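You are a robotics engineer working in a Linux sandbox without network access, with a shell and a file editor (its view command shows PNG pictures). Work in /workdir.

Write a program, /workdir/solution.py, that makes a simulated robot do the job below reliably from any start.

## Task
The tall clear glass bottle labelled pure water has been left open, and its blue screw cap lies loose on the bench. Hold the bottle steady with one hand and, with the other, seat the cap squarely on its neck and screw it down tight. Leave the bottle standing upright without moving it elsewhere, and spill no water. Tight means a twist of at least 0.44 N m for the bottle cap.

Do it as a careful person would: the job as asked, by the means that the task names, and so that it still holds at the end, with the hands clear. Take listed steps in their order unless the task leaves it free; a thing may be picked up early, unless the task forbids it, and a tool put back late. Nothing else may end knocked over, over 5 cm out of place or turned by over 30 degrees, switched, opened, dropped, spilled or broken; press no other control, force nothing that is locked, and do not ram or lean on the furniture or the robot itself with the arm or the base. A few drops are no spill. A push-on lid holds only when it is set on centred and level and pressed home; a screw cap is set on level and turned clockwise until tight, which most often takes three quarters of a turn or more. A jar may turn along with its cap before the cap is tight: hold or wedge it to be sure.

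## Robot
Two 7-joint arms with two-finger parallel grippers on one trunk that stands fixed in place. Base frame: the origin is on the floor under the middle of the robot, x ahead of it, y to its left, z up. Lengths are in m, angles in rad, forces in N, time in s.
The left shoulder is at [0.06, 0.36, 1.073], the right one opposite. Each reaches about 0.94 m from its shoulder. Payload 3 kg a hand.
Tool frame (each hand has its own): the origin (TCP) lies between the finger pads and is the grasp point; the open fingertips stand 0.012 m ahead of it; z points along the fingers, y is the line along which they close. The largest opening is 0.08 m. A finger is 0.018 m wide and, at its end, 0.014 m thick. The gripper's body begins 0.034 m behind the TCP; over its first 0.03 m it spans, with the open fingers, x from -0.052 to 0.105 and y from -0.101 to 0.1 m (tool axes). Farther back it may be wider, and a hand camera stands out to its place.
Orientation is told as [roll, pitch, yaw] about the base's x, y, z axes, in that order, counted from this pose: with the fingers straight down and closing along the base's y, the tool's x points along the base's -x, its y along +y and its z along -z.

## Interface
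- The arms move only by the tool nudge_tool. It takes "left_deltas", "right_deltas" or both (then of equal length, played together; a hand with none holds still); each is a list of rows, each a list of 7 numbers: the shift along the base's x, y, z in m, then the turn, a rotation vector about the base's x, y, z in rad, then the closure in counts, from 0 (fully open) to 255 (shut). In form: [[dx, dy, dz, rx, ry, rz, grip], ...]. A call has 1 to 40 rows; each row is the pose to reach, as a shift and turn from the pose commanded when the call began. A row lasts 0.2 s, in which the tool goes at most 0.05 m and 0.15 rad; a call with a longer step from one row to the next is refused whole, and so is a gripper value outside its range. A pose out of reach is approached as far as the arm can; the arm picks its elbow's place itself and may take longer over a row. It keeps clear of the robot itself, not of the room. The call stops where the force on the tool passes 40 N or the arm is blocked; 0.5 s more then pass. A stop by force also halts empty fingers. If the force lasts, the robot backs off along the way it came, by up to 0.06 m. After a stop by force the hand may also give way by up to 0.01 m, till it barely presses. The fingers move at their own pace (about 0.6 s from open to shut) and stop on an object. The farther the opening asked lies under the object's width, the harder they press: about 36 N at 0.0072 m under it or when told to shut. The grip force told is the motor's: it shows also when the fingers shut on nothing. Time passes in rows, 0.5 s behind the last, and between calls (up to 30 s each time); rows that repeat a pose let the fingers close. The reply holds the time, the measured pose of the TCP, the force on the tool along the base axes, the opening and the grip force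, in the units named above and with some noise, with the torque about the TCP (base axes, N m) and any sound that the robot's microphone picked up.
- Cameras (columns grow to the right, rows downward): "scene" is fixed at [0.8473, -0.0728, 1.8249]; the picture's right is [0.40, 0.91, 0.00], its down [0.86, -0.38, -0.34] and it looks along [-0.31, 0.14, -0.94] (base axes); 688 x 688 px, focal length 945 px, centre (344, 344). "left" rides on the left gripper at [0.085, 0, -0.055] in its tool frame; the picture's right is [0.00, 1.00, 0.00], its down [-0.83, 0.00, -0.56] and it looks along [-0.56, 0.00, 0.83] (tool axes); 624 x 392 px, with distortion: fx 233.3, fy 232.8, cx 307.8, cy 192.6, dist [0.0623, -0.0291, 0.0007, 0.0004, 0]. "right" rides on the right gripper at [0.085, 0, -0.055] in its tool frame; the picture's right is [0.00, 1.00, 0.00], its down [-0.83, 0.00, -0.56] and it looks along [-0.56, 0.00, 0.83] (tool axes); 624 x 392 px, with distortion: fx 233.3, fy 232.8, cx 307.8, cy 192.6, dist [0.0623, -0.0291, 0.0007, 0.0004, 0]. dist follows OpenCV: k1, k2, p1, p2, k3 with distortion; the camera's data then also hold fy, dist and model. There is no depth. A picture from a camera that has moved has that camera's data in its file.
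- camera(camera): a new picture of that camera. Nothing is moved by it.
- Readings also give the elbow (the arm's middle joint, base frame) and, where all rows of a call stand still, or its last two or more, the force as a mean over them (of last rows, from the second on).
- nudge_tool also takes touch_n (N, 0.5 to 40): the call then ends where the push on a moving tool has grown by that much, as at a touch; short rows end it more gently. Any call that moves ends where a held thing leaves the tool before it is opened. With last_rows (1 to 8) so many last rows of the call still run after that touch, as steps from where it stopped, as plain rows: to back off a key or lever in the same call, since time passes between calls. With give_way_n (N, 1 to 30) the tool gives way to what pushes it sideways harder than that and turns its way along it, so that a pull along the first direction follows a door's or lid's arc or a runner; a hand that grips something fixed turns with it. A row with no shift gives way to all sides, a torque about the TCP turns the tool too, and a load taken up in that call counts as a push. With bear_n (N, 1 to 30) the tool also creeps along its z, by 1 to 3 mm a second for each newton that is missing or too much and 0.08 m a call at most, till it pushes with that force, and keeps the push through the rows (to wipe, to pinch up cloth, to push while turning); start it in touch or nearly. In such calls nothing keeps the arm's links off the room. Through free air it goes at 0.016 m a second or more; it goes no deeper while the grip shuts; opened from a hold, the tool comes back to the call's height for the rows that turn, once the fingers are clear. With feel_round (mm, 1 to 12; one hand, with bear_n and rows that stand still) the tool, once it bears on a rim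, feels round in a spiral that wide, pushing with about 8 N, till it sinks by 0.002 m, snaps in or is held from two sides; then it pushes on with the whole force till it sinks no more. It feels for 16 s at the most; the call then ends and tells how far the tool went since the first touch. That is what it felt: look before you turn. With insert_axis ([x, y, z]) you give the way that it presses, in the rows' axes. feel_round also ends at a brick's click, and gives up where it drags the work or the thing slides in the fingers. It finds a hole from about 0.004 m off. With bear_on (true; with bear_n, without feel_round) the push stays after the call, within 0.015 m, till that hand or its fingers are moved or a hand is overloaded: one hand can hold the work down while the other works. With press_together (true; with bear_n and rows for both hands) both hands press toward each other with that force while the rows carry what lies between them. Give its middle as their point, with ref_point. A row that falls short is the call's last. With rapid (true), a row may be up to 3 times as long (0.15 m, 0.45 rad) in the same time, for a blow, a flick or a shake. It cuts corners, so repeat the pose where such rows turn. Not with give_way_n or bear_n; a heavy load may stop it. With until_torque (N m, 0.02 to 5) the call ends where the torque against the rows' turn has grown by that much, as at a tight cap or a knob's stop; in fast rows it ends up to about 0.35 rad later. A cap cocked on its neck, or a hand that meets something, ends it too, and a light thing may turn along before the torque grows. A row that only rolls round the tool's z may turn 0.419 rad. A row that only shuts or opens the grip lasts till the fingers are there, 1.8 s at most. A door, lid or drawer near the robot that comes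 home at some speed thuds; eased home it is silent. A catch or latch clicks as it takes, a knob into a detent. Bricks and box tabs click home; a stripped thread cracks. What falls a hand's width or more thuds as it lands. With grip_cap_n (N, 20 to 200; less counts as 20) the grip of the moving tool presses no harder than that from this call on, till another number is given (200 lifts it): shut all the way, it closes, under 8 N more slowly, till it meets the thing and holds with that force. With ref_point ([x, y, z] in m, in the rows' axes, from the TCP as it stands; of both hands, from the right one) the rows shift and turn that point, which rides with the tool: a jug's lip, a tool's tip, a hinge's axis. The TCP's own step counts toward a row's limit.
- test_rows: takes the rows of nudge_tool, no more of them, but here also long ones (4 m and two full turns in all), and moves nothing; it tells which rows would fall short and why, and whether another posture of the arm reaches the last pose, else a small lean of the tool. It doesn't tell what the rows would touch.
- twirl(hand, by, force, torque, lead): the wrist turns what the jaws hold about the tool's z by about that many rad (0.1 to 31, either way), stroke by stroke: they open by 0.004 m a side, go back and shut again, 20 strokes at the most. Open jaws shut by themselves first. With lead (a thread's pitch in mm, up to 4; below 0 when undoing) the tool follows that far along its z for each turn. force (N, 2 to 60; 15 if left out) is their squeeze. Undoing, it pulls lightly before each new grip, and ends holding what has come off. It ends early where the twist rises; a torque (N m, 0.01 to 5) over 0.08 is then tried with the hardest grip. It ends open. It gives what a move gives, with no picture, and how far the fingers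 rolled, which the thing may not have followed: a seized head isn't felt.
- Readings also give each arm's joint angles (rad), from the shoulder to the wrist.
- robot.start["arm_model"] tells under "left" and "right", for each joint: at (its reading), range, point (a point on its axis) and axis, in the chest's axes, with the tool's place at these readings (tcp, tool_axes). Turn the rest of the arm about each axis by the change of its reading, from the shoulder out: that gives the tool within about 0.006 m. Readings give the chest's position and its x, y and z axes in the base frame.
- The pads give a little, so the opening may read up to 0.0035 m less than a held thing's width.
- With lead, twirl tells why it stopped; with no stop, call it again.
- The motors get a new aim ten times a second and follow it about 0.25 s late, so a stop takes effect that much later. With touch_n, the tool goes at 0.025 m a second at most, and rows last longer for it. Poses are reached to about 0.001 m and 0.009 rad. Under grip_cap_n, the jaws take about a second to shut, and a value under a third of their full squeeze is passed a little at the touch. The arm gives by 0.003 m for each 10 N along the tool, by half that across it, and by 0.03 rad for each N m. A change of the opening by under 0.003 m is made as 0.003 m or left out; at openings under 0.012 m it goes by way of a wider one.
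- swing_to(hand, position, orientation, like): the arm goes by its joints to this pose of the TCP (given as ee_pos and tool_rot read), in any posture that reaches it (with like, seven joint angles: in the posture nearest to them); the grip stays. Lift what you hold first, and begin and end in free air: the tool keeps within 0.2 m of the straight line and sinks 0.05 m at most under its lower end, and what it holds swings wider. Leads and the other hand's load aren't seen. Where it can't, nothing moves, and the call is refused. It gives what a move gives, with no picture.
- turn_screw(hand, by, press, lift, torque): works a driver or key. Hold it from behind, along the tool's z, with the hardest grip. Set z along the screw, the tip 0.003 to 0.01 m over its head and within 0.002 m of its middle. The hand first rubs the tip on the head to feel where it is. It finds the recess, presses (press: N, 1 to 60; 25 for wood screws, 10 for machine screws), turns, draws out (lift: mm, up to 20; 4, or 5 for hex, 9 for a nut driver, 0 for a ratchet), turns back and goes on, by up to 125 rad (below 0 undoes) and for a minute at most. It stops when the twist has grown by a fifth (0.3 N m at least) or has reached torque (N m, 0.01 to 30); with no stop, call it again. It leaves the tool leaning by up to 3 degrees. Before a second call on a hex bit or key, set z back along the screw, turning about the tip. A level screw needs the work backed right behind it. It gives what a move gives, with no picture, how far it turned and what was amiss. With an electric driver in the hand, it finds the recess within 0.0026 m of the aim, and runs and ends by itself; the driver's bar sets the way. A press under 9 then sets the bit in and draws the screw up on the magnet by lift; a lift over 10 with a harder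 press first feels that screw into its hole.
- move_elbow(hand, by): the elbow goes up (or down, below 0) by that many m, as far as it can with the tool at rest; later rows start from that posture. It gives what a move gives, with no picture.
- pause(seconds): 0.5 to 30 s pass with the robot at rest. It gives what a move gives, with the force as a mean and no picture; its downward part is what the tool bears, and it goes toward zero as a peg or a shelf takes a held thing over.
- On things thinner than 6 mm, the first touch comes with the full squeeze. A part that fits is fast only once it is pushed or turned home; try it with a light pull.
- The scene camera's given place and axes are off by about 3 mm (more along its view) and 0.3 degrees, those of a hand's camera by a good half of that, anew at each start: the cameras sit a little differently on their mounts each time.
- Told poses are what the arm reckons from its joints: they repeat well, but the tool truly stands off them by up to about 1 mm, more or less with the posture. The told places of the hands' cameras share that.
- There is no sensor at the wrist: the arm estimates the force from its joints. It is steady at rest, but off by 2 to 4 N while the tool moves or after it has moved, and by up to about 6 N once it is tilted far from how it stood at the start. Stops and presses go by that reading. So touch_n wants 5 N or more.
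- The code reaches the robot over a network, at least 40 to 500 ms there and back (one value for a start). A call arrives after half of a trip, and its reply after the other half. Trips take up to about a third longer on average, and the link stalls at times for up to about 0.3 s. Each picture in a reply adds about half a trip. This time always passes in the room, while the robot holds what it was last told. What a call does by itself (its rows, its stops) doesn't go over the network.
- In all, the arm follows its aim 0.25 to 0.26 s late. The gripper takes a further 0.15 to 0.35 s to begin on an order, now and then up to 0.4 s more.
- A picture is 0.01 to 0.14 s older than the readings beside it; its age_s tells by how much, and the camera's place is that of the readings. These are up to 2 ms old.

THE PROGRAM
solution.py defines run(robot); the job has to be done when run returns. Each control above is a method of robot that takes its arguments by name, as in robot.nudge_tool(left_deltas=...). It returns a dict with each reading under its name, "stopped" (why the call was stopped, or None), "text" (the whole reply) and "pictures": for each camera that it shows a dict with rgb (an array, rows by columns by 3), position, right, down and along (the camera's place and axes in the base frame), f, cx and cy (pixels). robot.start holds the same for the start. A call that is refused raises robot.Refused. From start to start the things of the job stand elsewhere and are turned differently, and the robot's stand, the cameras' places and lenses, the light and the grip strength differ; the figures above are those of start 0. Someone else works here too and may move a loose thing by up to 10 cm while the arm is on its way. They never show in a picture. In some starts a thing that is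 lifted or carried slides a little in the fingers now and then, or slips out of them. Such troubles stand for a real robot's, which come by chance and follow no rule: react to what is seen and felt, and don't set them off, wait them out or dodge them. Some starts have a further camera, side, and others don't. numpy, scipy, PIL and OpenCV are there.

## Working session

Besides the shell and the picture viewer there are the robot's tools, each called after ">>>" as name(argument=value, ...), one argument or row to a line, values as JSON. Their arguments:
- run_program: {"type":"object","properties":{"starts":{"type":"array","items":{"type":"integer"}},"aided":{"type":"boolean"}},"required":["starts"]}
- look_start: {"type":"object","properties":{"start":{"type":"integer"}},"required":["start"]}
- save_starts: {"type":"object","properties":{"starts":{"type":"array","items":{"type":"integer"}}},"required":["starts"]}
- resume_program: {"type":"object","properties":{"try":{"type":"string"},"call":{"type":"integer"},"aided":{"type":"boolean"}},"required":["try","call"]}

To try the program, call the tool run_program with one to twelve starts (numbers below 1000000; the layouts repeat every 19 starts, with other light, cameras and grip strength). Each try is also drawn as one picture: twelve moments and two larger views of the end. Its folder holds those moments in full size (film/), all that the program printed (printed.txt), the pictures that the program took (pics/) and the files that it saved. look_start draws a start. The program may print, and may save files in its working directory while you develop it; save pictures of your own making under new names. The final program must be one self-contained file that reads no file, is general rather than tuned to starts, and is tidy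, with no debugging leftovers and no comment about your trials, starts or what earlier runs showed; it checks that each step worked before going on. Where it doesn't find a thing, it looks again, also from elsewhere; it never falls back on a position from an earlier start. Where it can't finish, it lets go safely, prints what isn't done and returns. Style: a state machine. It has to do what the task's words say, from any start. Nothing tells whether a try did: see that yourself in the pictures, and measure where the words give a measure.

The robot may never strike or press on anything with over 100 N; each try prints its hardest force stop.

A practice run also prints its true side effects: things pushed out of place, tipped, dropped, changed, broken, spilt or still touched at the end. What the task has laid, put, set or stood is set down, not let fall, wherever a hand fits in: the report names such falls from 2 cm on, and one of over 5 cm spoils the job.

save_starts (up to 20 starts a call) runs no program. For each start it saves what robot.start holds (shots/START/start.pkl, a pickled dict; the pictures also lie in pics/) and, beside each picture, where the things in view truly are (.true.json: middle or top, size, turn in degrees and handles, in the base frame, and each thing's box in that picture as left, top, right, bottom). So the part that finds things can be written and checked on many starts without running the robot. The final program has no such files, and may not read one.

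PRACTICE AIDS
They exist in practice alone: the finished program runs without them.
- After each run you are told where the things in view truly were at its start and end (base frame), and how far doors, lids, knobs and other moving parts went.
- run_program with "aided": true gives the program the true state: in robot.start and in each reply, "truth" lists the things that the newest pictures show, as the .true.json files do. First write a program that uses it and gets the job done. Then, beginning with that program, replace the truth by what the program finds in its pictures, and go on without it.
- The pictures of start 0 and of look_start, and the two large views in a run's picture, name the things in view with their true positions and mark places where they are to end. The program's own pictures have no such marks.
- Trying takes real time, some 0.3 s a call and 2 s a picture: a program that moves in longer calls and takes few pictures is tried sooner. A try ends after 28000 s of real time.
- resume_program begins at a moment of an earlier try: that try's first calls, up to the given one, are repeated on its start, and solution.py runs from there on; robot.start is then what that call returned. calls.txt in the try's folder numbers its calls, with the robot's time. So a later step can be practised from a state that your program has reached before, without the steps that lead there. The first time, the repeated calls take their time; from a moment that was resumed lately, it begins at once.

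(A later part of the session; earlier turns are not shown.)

View /workdir/shots/9/pics/000_side.png

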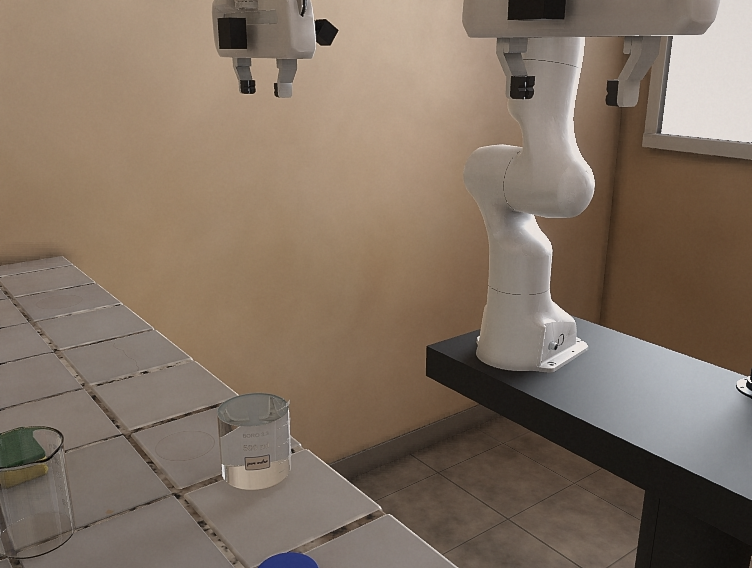

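View /workdir/dev/crop_right.png

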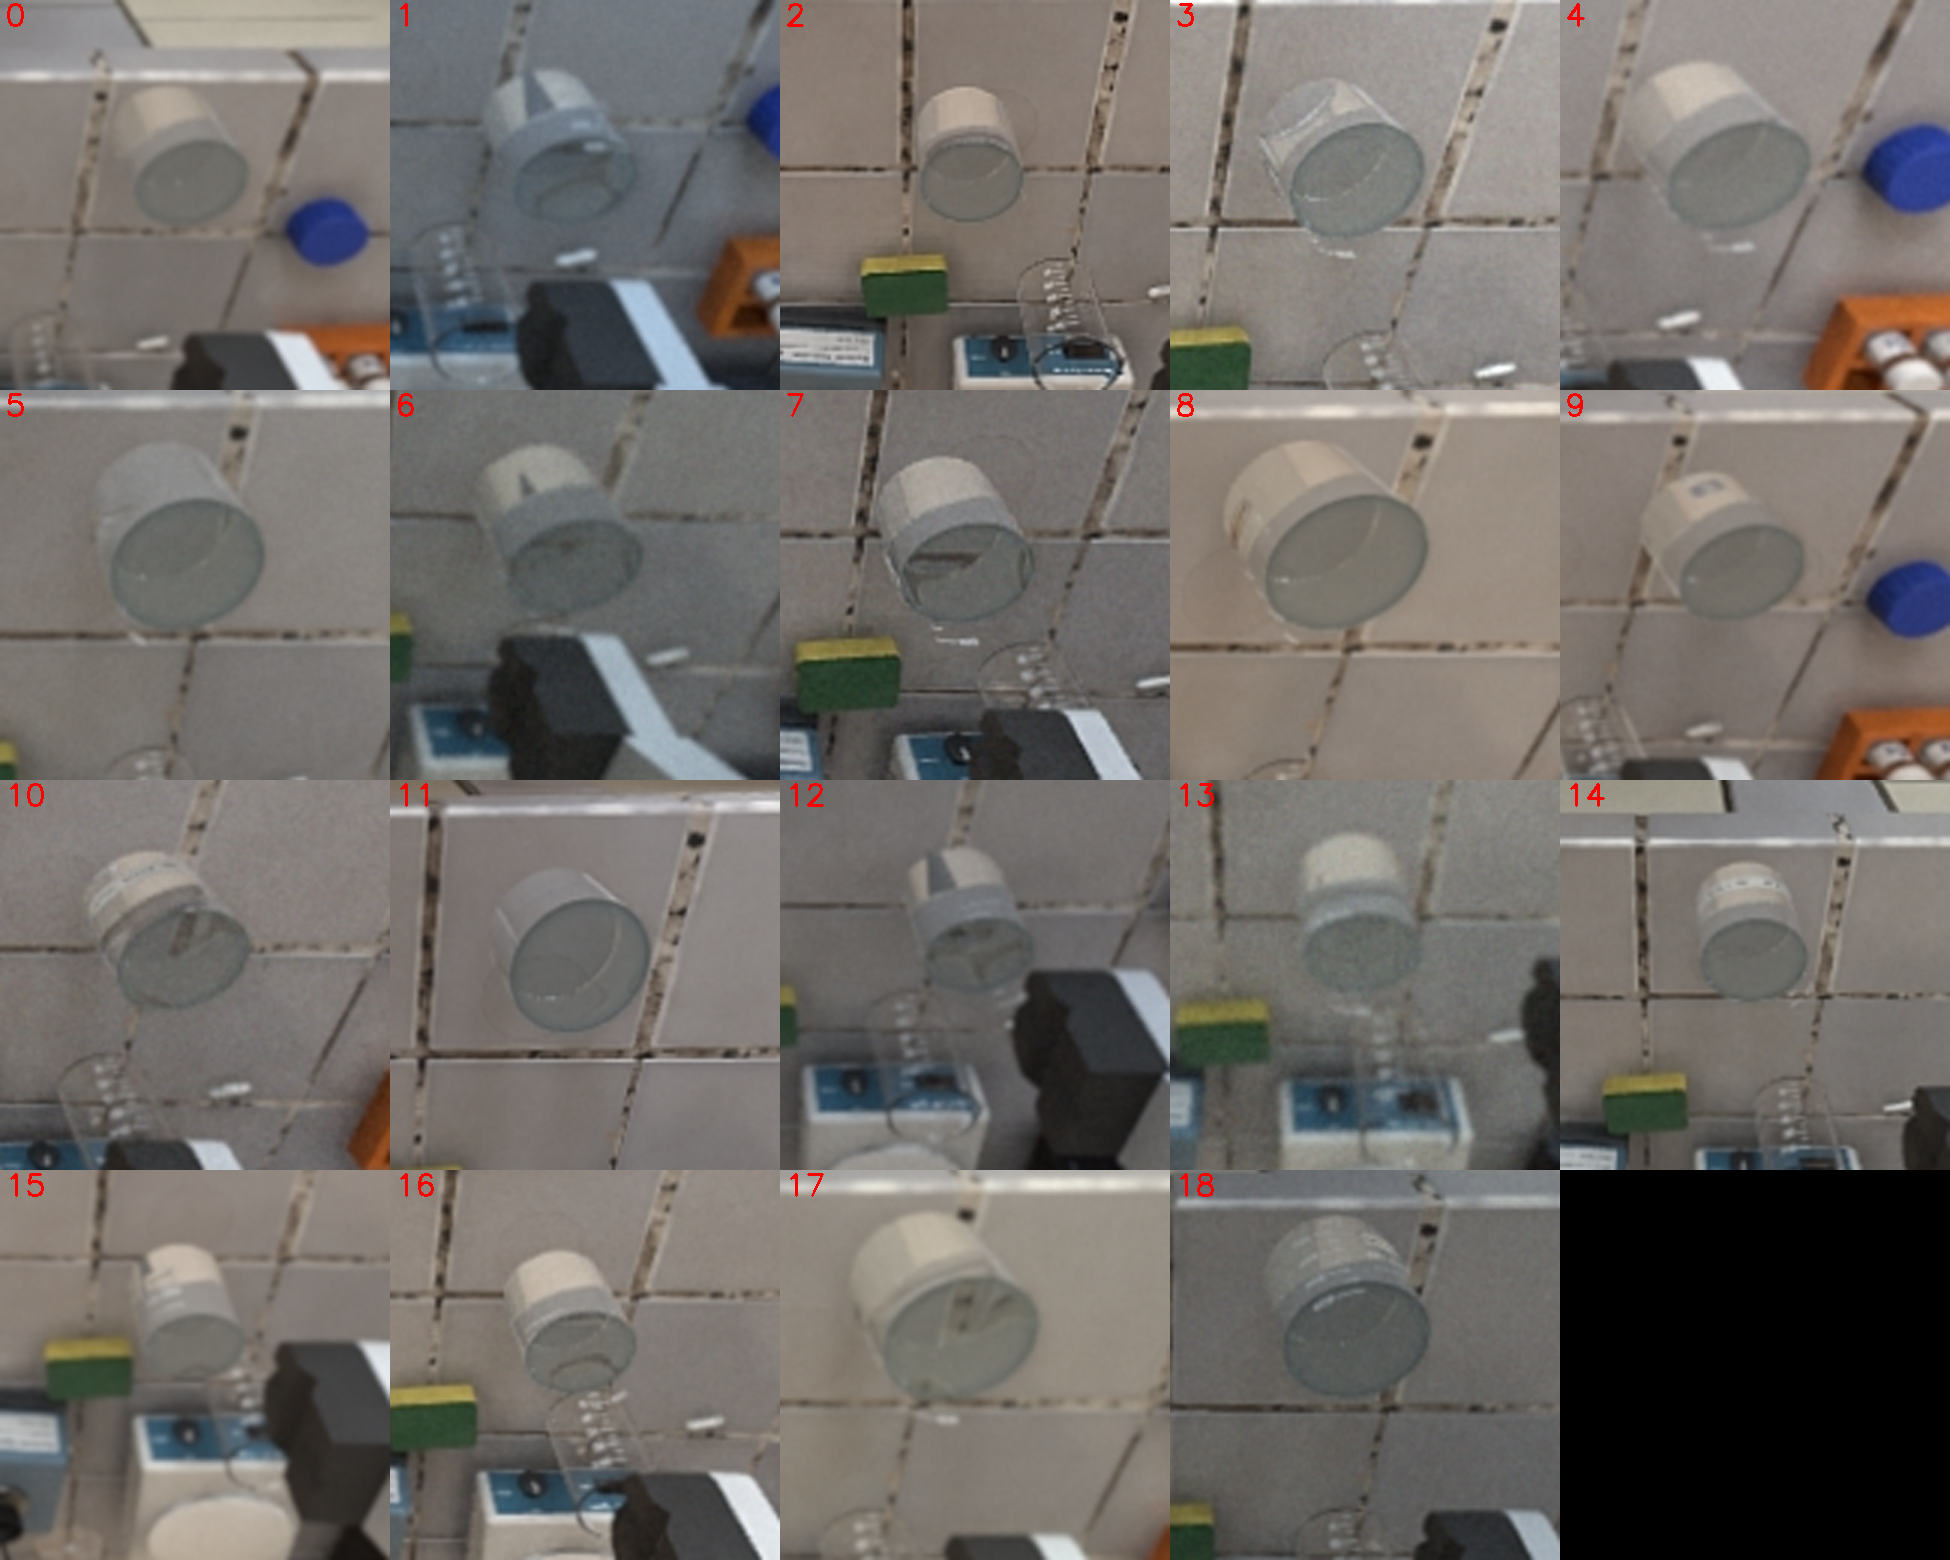

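```bash
cd /workdir; cat > dev/enh.py <<'E'
import pickle, json, numpy as np, cv2, sys
s=pickle.load(open(f'shots/9/start.pkl','rb'))
out=[]
for cam,(x0,y0,x1,y1) in (('side',(180,290,330,510)),('scene',(290,410,440,630))):
    im=s['pictures'][cam]['rgb'][y0:y1,x0:x1,::-1]
    big=cv2.resize(im,None,fx=4,fy=4,interpolation=cv2.INTER_CUBIC)
    f=big.astype(np.float32); hp=np.clip((cv2.GaussianBlur(f,(0,0),3)-cv2.GaussianBlur(f,(0,0),20))*10+128,0,255).astype(np.uint8)
    out+= [big,hp]
cv2.imwrite('dev/a.png',np.hstack(out))
E
python3 dev/enh.py
```

```text
(no output)
```

View /workdir/dev/a.png

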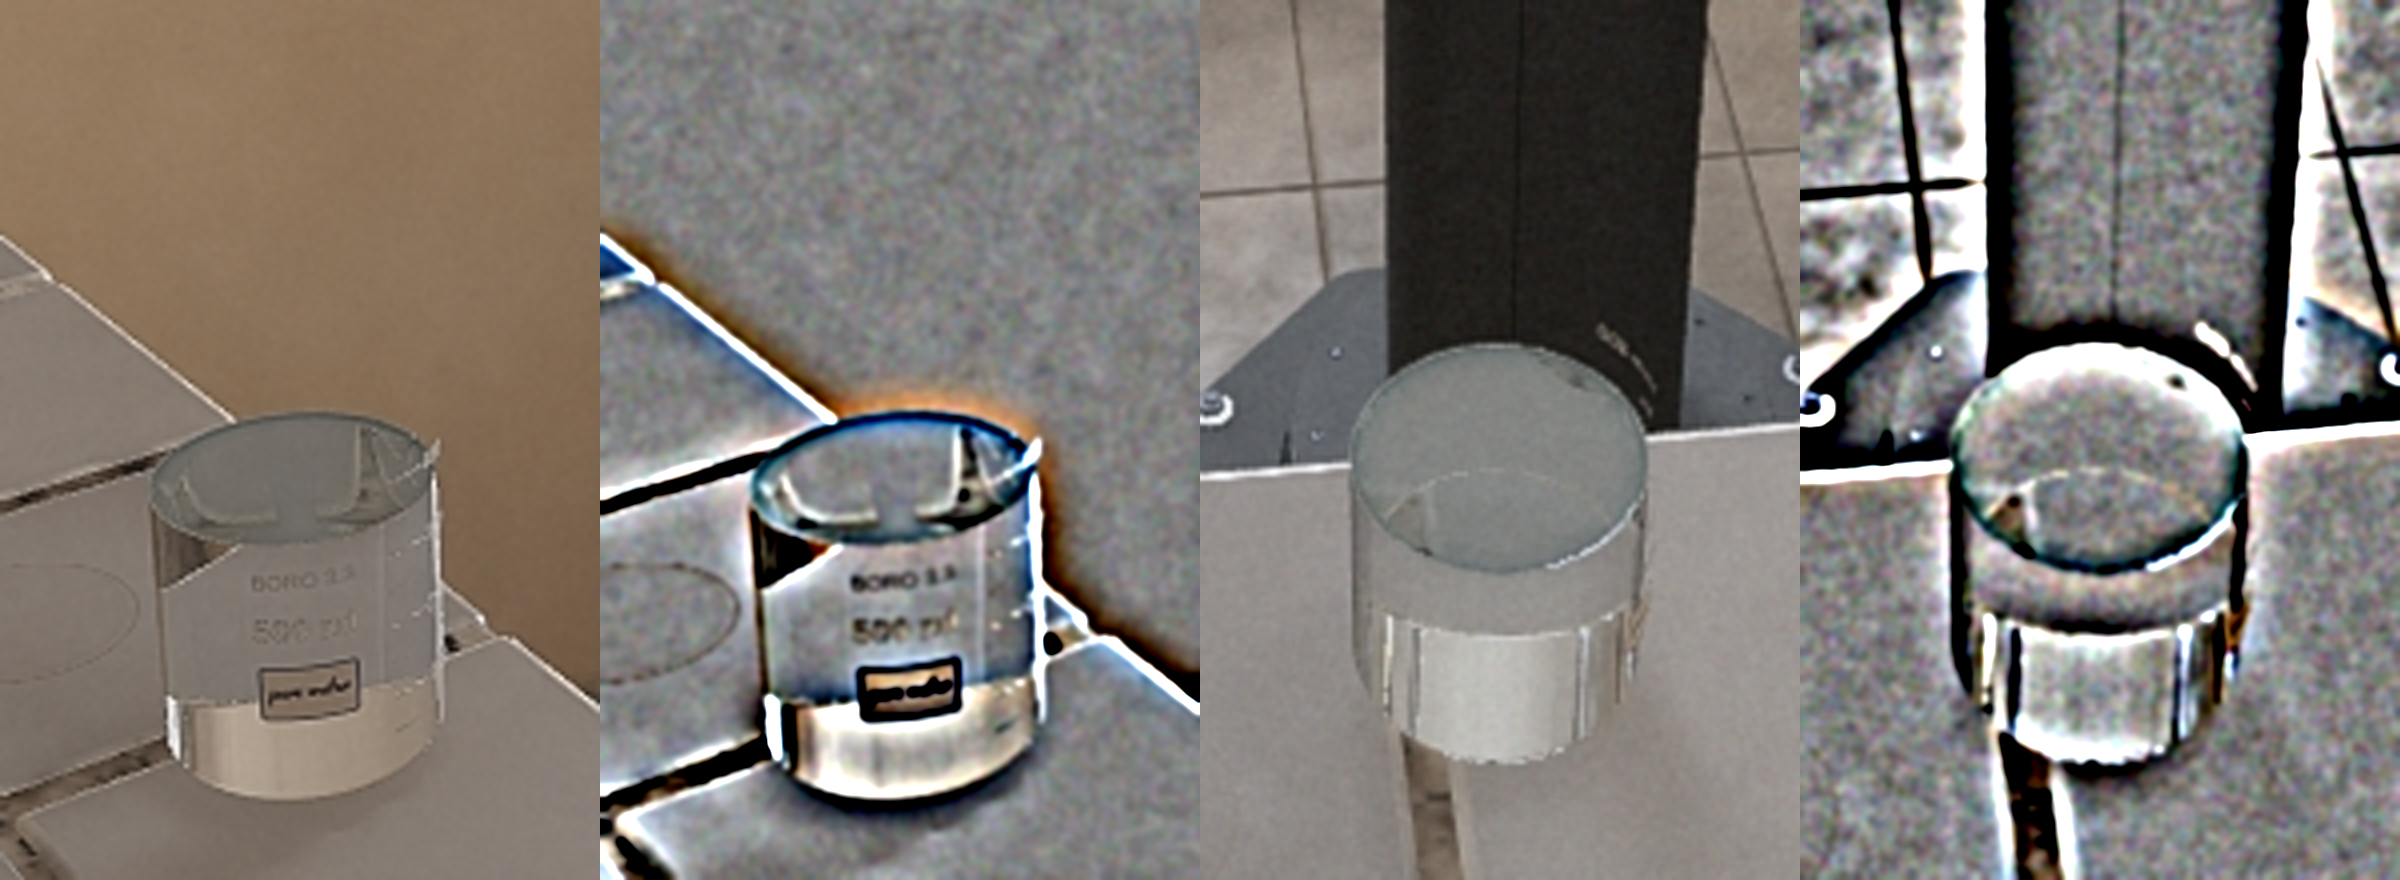

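```bash
cd /workdir; cat > dev/geo.py <<'E'
import pickle, json, numpy as np, cv2
from scipy.ndimage import map_coordinates
def project(p,P):
    d=np.asarray(P,float)-p['position']
    z=d@p['along']; x=d@p['right']/z; y=d@p['down']/z
    if 'dist' in p:
        k1,k2,p1,p2,k3=p['dist']; r2=x*x+y*y; g=1+r2*(k1+r2*(k2+r2*k3))
        x,y=x*g+2*p1*x*y+p2*(r2+2*x*x), y*g+p1*(r2+2*y*y)+2*p2*x*y
    return np.stack([p['cx']+p['f']*x,p['cy']+p.get('fy',p['f'])*y],-1)
def load(i):
    s=pickle.load(open(f'/workdir/shots/{i}/start.pkl','rb'))
    th={}
    for c in s['pictures']:
        for t in json.load(open(f'/workdir/shots/{i}/pics/000_{c}.true.json'))['things']:
            th.setdefault(t['name'],t)
    return s,th
def ortho(p,x0,x1,y0,y1,z,res):
    X,Y=np.meshgrid(np.arange(x0,x1,res),np.arange(y0,y1,res),indexing='ij')
    uv=project(p,np.stack([X,Y,np.full_like(X,z)],-1)).astype(np.float32)
    return cv2.remap(p['rgb'],uv[...,0]-0.5,uv[...,1]-0.5,cv2.INTER_CUBIC)
E
cat > dev/w.py <<'E'
from geo import *
from scipy.optimize import minimize
a=np.linspace(0,2*np.pi,90,endpoint=False); U=np.stack([np.cos(a),np.sin(a),0*a],-1)
for i in range(19):
    s,th=load(i); c=np.array(th['pure water bottle']['centre']); o=[]
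    for cam,p in s['pictures'].items():
        f=cv2.GaussianBlur(p['rgb'].astype(np.float32),(0,0),0.8); g=np.log(f[...,1]+f[...,2]+1)-np.log(2*f[...,0]+1)
        best=None
        for z in np.arange(0.91,0.97,0.001):
            for r in np.arange(0.031,0.041,0.0005):
                C=np.array([c[0],c[1],z])
                ui=project(p,C+(r-0.0015)*U)-.5;uo=project(p,C+(r+0.0015)*U)-.5
                v=np.mean(map_coordinates(g,ui.T[::-1],order=1)-map_coordinates(g,uo.T[::-1],order=1))
                if best is None or v>best[0]: best=(v,z,r)
        o.append(f'{cam} {best[0]:.3f} z={best[1]:.3f} r={best[2]:.4f}')
    print(i,' | '.join(o))
E
cd dev; python3 w.py
```

```text
0 scene 0.082 z=0.920 r=0.0380 | right 0.022 z=0.936 r=0.0370 | left 0.032 z=0.939 r=0.0370
1 scene 0.031 z=0.926 r=0.0405 | right 0.019 z=0.939 r=0.0370 | left 0.027 z=0.939 r=0.0385
2 scene 0.068 z=0.938 r=0.0370 | right 0.026 z=0.936 r=0.0375 | left 0.032 z=0.942 r=0.0375
3 scene 0.081 z=0.956 r=0.0355 | right 0.034 z=0.941 r=0.0370 | left 0.033 z=0.939 r=0.0375
4 scene 0.062 z=0.955 r=0.0365 | right 0.014 z=0.934 r=0.0395 | left 0.023 z=0.940 r=0.0380
5 scene 0.045 z=0.911 r=0.0405 | right 0.042 z=0.935 r=0.0365 | left 0.042 z=0.943 r=0.0380
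6 scene 0.027 z=0.930 r=0.0310 | right 0.019 z=0.939 r=0.0370 | left 0.028 z=0.939 r=0.0375
7 scene 0.090 z=0.910 r=0.0375 | right 0.019 z=0.936 r=0.0380 | left 0.033 z=0.938 r=0.0370
8 scene 0.032 z=0.939 r=0.0335 | right 0.028 z=0.935 r=0.0370 | left 0.038 z=0.938 r=0.0365
9 scene 0.048 z=0.935 r=0.0385 | right 0.024 z=0.933 r=0.0370 | left 0.023 z=0.939 r=0.0370 | side 0.059 z=0.934 r=0.0380
10 scene 0.069 z=0.910 r=0.0380 | right 0.025 z=0.937 r=0.0370 | left 0.033 z=0.939 r=0.0370
11 scene 0.060 z=0.952 r=0.0360 | right 0.043 z=0.941 r=0.0365 | left 0.028 z=0.940 r=0.0385
12 scene 0.045 z=0.936 r=0.0385 | right 0.011 z=0.934 r=0.0410 | left 0.021 z=0.940 r=0.0385
13 scene 0.059 z=0.969 r=0.0360 | right 0.017 z=0.940 r=0.0370 | left 0.037 z=0.936 r=0.0365
14 scene 0.078 z=0.937 r=0.0360 | right 0.024 z=0.940 r=0.0410 | left 0.039 z=0.938 r=0.0370
15 scene 0.060 z=0.911 r=0.0375 | right 0.014 z=0.934 r=0.0395 | left 0.029 z=0.939 r=0.0400
16 scene 0.083 z=0.950 r=0.0360 | right 0.019 z=0.941 r=0.0370 | left 0.036 z=0.938 r=0.0360
17 scene 0.068 z=0.910 r=0.0375 | right 0.033 z=0.936 r=0.0375 | left 0.032 z=0.939 r=0.0385
18 scene 0.106 z=0.964 r=0.0355 | right 0.042 z=0.935 r=0.0365 | left 0.032 z=0.936 r=0.0380
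```

```bash
cd /workdir/dev; cat > kin.py <<'E'
import numpy as np
from scipy.spatial.transform import Rotation as Rot
class Arm:
    def __init__(s,start,hand):
        m=start['arm_model'][hand]; C=np.array(start['chest axes']).T; o=np.array(start['chest position'])
        s.at=np.array(m['at']); s.rng=np.array(m['range']); s.pt=np.array(m['point'])@C.T+o
        ax=np.array(m['axis'])@C.T; s.ax=ax/np.linalg.norm(ax,axis=1)[:,None]
        s.tcp=C@np.array(m['tcp'])+o; s.R=C@np.array(m['tool_axes']).T
    def fk(s,q):
        R=np.eye(3); t=np.zeros(3); P=[];A=[]
        for i in range(7):
            p=R@s.pt[i]+t; a=R@s.ax[i]; P.append(p);A.append(a)
            Q=Rot.from_rotvec(a*(q[i]-s.at[i])).as_matrix(); R=Q@R; t=Q@(t-p)+p
        return R@s.tcp+t,R@s.R,np.array(P),np.array(A)
if __name__=='__main__':
    from geo import load
    np.set_printoptions(precision=4,suppress=True)
    s,_=load(0)
    for h in('left','right'):
        a=Arm(s,h); print(h,a.rng.tolist()); print(*a.fk(np.zeros(7)),sep='\n')
    for i in range(19):
        s,th=load(i); b=np.array(th['pure water bottle']['centre'])
        print(i,b[:2],'L %.3f R %.3f'%(np.hypot(b[0]-.06,b[1]-.36),np.hypot(b[0]-.06,b[1]+.36)))
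E
python3 kin.py
```

```text
left [[-2.86234, 2.86234], [-1.72788, 1.72788], [-2.86234, 2.86234], [0.10472, 3.03687], [-2.86234, 2.86234], [-0.57596, 3.12414], [-3.64774, 2.07694]]
[-0.028   0.3601  1.9799]
[[ 1.      0.0001  0.0001]
 [-0.0001  1.      0.0001]
 [-0.0001 -0.0001  1.    ]]
[[ 0.06    0.3601  1.0728]
 [ 0.06    0.3601  1.0728]
 [ 0.06    0.3601  1.3888]
 [ 0.1425  0.3601  1.3888]
 [ 0.06    0.3602  1.7728]
 [ 0.06    0.3602  1.7728]
 [-0.028   0.3601  1.8798]]
[[ 0.      0.     -1.    ]
 [ 0.0001  1.      0.    ]
 [ 0.     -0.     -1.    ]
 [ 0.0001  1.     -0.    ]
 [ 0.0001 -0.     -1.    ]
 [ 0.0001  1.     -0.    ]
 [-0.0001 -0.0001 -1.    ]]
right [[-2.86234, 2.86234], [-1.72788, 1.72788], [-2.86234, 2.86234], [0.10472, 3.03687], [-2.86234, 2.86234], [-0.57596, 3.12414], [-3.64774, 2.07694]]
[-0.0282 -0.3599  1.9798]
[[ 1.      0.0004  0.    ]
 [-0.0004  1.      0.    ]
 [-0.     -0.      1.    ]]
[[ 0.0598 -0.3599  1.0728]
 [ 0.0598 -0.3599  1.0728]
 [ 0.0598 -0.3599  1.3888]
 [ 0.1423 -0.3599  1.3888]
 [ 0.0599 -0.3599  1.7728]
 [ 0.0599 -0.3599  1.7728]
 [-0.0281 -0.3599  1.8798]]
[[ 0.      0.      1.    ]
 [ 0.0002  1.      0.    ]
 [ 0.     -0.      1.    ]
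 [ 0.0002  1.      0.    ]
 [-0.     -0.      1.    ]
 [ 0.0004  1.     -0.    ]
 [ 0.      0.      1.    ]]
0 [ 0.69  -0.054] L 0.754 R 0.700
1 [ 0.738 -0.126] L 0.834 R 0.717
2 [ 0.707 -0.257] L 0.894 R 0.655
3 [ 0.683 -0.195] L 0.834 R 0.644
4 [ 0.8   -0.008] L 0.826 R 0.819
5 [ 0.656 -0.19 ] L 0.811 R 0.620
6 [ 0.775 -0.153] L 0.880 R 0.744
7 [ 0.725 -0.259] L 0.909 R 0.673
8 [ 0.7   -0.114] L 0.796 R 0.686
9 [ 0.723 -0.128] L 0.823 R 0.702
10 [ 0.708 -0.077] L 0.782 R 0.707
11 [ 0.667 -0.178] L 0.811 R 0.634
12 [ 0.774 -0.151] L 0.878 R 0.744
13 [ 0.752 -0.158] L 0.864 R 0.721
14 [ 0.699 -0.173] L 0.832 R 0.666
15 [ 0.818 -0.186] L 0.934 R 0.778
16 [ 0.793 -0.167] L 0.903 R 0.758
17 [ 0.749 -0.123] L 0.841 R 0.729
18 [ 0.691 -0.206] L 0.848 R 0.650
```

```bash
cd /workdir/dev; cat > lib.py <<'E'
import numpy as np, cv2, pickle, time
from scipy.spatial.transform import Rotation as Rot
np.set_printoptions(precision=4,suppress=True,linewidth=200)
DOWN=np.diag([-1.,1.,-1.])
def rpy_to_R(a): return Rot.from_euler('xyz',a).as_matrix()@DOWN
def R_to_rpy(R): return Rot.from_matrix(R@DOWN).as_euler('xyz')
def frame(az,lean,flip=False):
    """tool leaning by `lean` from straight down toward azimuth az"""
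    R=Rot.from_euler('yz',[-lean,az]).as_matrix()@DOWN
    return R@np.diag([-1.,-1.,1.]) if flip else R
class Arm:
    def __init__(s,start,hand):
        m=start['arm_model'][hand]; C=np.array(start['chest axes']).T; o=np.array(start['chest position'])
        s.at=np.array(m['at']); s.rng=np.array(m['range']); s.pt=np.array(m['point'])@C.T+o
        ax=np.array(m['axis'])@C.T; s.ax=ax/np.linalg.norm(ax,axis=1)[:,None]
        s.tcp=C@np.array(m['tcp'])+o; s.R=C@np.array(m['tool_axes']).T
    def fk(s,q):
        R=np.eye(3); t=np.zeros(3); P=[];A=[]
        Qs=Rot.from_rotvec(s.ax*(q-s.at)[:,None]).as_matrix()
        for i in range(7):
            p=R@s.pt[i]+t; P.append(p);A.append(R@s.ax[i])
            t=R@(s.pt[i]-Qs[i]@s.pt[i])+t; R=R@Qs[i]
        return R@s.tcp+t,R@s.R,np.array(P),np.array(A)
    def ik(s,p,R,q,n=80):
        q=np.array(q,float)
        for _ in range(n):
            t,Q,P,A=s.fk(q)
            e=np.r_[p-t,0.3*Rot.from_matrix(R@Q.T).as_rotvec()]
            if np.linalg.norm(e)<2e-4: return q
            J=np.vstack([np.cross(A,t-P).T,0.3*A.T])
            dq=J.T@np.linalg.solve(J@J.T+2e-4*np.eye(6),e)
            q=np.clip(q+dq*min(1,0.4/np.abs(dq).max()),s.rng[:,0]+0.02,s.rng[:,1]-0.02)
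        return None
    def sols(s,p,R,n=30,seed=0):
        g=np.random.default_rng(seed); out=[]
        for _ in range(n):
            q0=np.array([g.uniform(-1.5,1.5),g.uniform(0,1.4),g.uniform(-1.5,1.5),g.uniform(0.8,2),g.uniform(-2.6,2.6),g.uniform(0,2),g.uniform(-3.4,2)])
            q=s.ik(p,R,q0)
            if q is not None: out.append(q)
        return out
class Bot:
    def __init__(s,robot):
        s.r=robot; s.last=robot.start; s.grip={'left':0,'right':0}
    def pose(s,h): return np.array(s.last[h+'_ee_pos']),rpy_to_R(s.last[h+'_tool_rot'])
    def call(s,name,**k):
        r=getattr(s.r,name)(**k)
        if 'left_ee_pos' in r: s.last=r
        return r
    def show(s,h,tag=''):
        r=s.last
        print(tag,h,'t',r['t'],'p',r[h+'_ee_pos'],'rot',r[h+'_tool_rot'],'F',r[h+'_wrist_force'],'M',r[h+'_moment'],'w',r[h+'_grip_width'],'g',r[h+'_grip_force'],'q',r[h+'_joint angles'],'stop',r['stopped'])
    def move(s,h,p=None,R=None,step=0.03,turn=0.12,grip=None,**k):
        p0,R0=s.pose(h)
        if grip is not None: s.grip[h]=grip
        d=np.zeros(3) if p is None else np.asarray(p)-p0
        w=np.zeros(3) if R is None else Rot.from_matrix(R@R0.T).as_rotvec()
        n=int(min(40,max(1,np.ceil(np.linalg.norm(d)/step),np.ceil(np.linalg.norm(w)/turn))))
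        rows=[[*map(float,d*i/n),*map(float,w*i/n),s.grip[h]] for i in range(1,n+1)]
        return s.call('nudge_tool',**{h+'_deltas':rows},**k)
    def jaws(s,h,g,n=4,**k):
        s.grip[h]=g
        return s.call('nudge_tool',**{h+'_deltas':[[0,0,0,0,0,0,g]]*n},**k)
    def cam(s,c):
        r=s.call('camera',camera=c); return r
def true(r,name):
    for t in r.get('truth',[]):
        if t['name']==name: return t
E
cat > e1.py <<'E'
def run(robot):
    B=Bot(robot); b=np.array(true(robot.start,'pure water bottle')['centre'])
    print(robot.start.keys())
    L='left'; Rd=frame(-0.55,0)
    r=B.move(L,[b[0],b[1],1.15],Rd); print(r['text']); print(r.keys(), r['pictures'].keys())
    r=B.cam('left'); print(r['text'],r.keys())
    for z in [1.046,1.042,1.038,1.032,1.026,1.020,1.014,1.008,1.002]:
        B.move(L,[b[0],b[1],z],Rd,touch_n=8); B.show(L,'at')
        r=B.jaws(L,255,n=7,grip_cap_n=20); B.show(L,f'z={z}'); print(true(r,'pure water bottle'))
        B.jaws(L,0)
    B.move(L,[b[0],b[1],0.985],Rd,touch_n=6,step=0.002); B.show(L,'palm')
    B.move(L,[b[0],b[1],1.2],Rd); B.move(L,[0.55,0.25,1.25],Rd)
    A=Arm(robot.start,'right'); H='right'
    az=0.7; Rh=frame(az,np.pi/2,True); u=Rh[:,2]
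    ax=np.array([b[0],b[1],0])
    p=ax-0.12*u+[0,0,1.03]
    S=A.sols(ax-0.01*u+[0,0,0.94],Rh,60)
    def cost(q):
        t,Q,P,_=A.fk(q); m=np.minimum(q-A.rng[:,0],A.rng[:,1]-q).min()
        return -min(m,0.4)-2*min(P[4][2],0.98)-P[3][2]
    q=min(S,key=cost); print(q,A.fk(q)[2])
    q1=A.ik(p,Rh,q)
    r=B.call('swing_to',hand=H,position=p.tolist(),orientation=R_to_rpy(Rh).tolist(),like=q1.tolist()); print(r['text'])
    for z in np.arange(1.03,0.925,-0.006):
        B.move(H,ax-0.010*u+[0,0,z],Rh,touch_n=8); B.show(H,'at')
        r=B.jaws(H,255,n=7,grip_cap_n=20); B.show(H,f'z={z:.3f}'); print(true(r,'pure water bottle'))
        B.jaws(H,0)
    B.move(H,ax-0.10*u+[0,0,z],Rh,touch_n=8)
E
cat lib.py e1.py > ../solution.py
```

```text
(no output)
```

>>> run_program(
  starts=[0],
  aided=true,
)

```text
start 0: the program ran to its end; ended at 194 s after 88 calls; force stops 0; side effects: none; picture: runs/002_start0/film.png
truly, at the start (base frame, m): pure water bottle middle [0.69, -0.054, 0.946], turned 168.0 degrees; bottle cap middle [0.79, 0.1, 0.872], turned -90.0 degrees
truly, at the end (base frame, m): pure water bottle middle [0.692, -0.054, 0.946], turned 167.0 degrees; bottle cap middle [0.79, 0.1, 0.872], turned -90.0 degrees; medium beaker middle [0.935, -0.11, 0.907], turned -70.0 degrees; sponge middle [0.925, -0.25, 0.873]; stir bar middle [0.938, -0.011, 0.864], turned -70.0 degrees; stirrer dial middle [0.986, -0.159, 0.894], turned to 0.0 degrees (shut 0.0, open 180.0); vial cap middle [0.941, 0.132, 0.918], turned -84.0 degrees; sample vial middle [0.941, 0.132, 0.892], turned -84.0 degrees; vial cap middle [0.939, 0.174, 0.918], turned -92.0 degrees; sample vial middle [0.939, 0.174, 0.892], turned -92.0 degrees
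truly, parts that move: stirrer dial turns from 0 (shut) to 180 (open) degrees: 0 at the start, 0 to 0 on the way, 0 at the end
2] stop None
z=0.952 right t 168.2 p [0.6819, -0.0606, 0.9518] rot [-1.424, 1.566, 2.419] F [-0.6, -2.2, 2.5] M [-0.07, 0.51, 0.24] w 0.0762 g 17.5 q [-0.501, 0.723, 0.906, 2.075, 2.63, 0.831, -0.225] stop None
{'name': 'pure water bottle', 'centre': [0.692, -0.054, 0.946], 'size': [0.078, 0.078, 0.172], 'yaw': 168.0, 'tilt': 0, 'foot_top_z': [0.86, 1.032]}
at right t 170.5 p [0.683, -0.061, 0.9459] rot [2.554, 1.569, 0.113] F [-0.3, -2.3, 3.4] M [-0.22, 0.59, 0.15] w 0.08 g 0.0 q [-0.492, 0.738, 0.894, 2.07, 2.62, 0.843, -0.236] stop None
z=0.946 right t 173.2 p [0.6828, -0.0606, 0.946] rot [2.171, 1.566, -0.278] F [-2.1, -1.8, 4.1] M [-0.27, 0.58, -0.02] w 0.0761 g 17.6 q [-0.49, 0.737, 0.894, 2.073, 2.634, 0.848, -0.246] stop None
{'name': 'pure water bottle', 'centre': [0.692, -0.054, 0.946], 'size': [0.078, 0.078, 0.172], 'yaw': 168.0, 'tilt': 0, 'foot_top_z': [0.86, 1.032]}
at right t 175.5 p [0.6825, -0.0602, 0.9394] rot [-1.405, 1.569, 2.438] F [-1.1, -2.3, 3.5] M [-0.29, 0.64, 0.19] w 0.08 g 0.1 q [-0.485, 0.75, 0.887, 2.066, 2.616, 0.846, -0.237] stop None
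z=0.940 right t 178.2 p [0.6824, -0.0601, 0.9395] rot [-1.511, 1.567, 2.331] F [-0.9, -2.7, 3.4] M [-0.27, 0.59, 0.14] w 0.0761 g 17.3 q [-0.485, 0.75, 0.887, 2.068, 2.62, 0.848, -0.239] stop None
{'name': 'pure water bottle', 'centre': [0.692, -0.054, 0.946], 'size': [0.078, 0.078, 0.172], 'yaw': 168.0, 'tilt': 0, 'foot_top_z': [0.86, 1.032]}
at right t 180.5 p [0.6823, -0.0602, 0.9345] rot [-1.731, 1.569, 2.112] F [-2.1, -1.6, 2.0] M [-0.19, 0.57, 0.01] w 0.08 g 0.1 q [-0.48, 0.761, 0.878, 2.065, 2.615, 0.855, -0.243] stop None
z=0.934 right t 182.9 p [0.6822, -0.0602, 0.9344] rot [-1.674, 1.568, 2.169] F [-2.2, -1.6, 2.1] M [-0.19, 0.58, 0.02] w 0.076 g 18.4 q [-0.48, 0.761, 0.878, 2.066, 2.615, 0.855, -0.243] stop None
{'name': 'pure water bottle', 'centre': [0.692, -0.054, 0.946], 'size': [0.078, 0.078, 0.172], 'yaw': 168.0, 'tilt': 0, 'foot_top_z': [0.86, 1.032]}
at right t 185.2 p [0.682, -0.0608, 0.9276] rot [2.19, 1.565, -0.249] F [-0.7, -1.3, 3.9] M [-0.2, 0.7, 0.08] w 0.08 g 0.0 q [-0.473, 0.775, 0.866, 2.065, 2.606, 0.869, -0.255] stop None
z=0.928 right t 187.7 p [0.6822, -0.0606, 0.9278] rot [2.259, 1.566, -0.182] F [-0.4, -2.2, 3.2] M [-0.16, 0.61, 0.14] w 0.0759 g 18.2 q [-0.473, 0.775, 0.866, 2.065, 2.604, 0.869, -0.253] stop None
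{'name': 'pure water bottle', 'centre': [0.692, -0.054, 0.946], 'size': [0.078, 0.078, 0.172], 'yaw': 167.0, 'tilt': 0, 'foot_top_z': [0.86, 1.032]}
```

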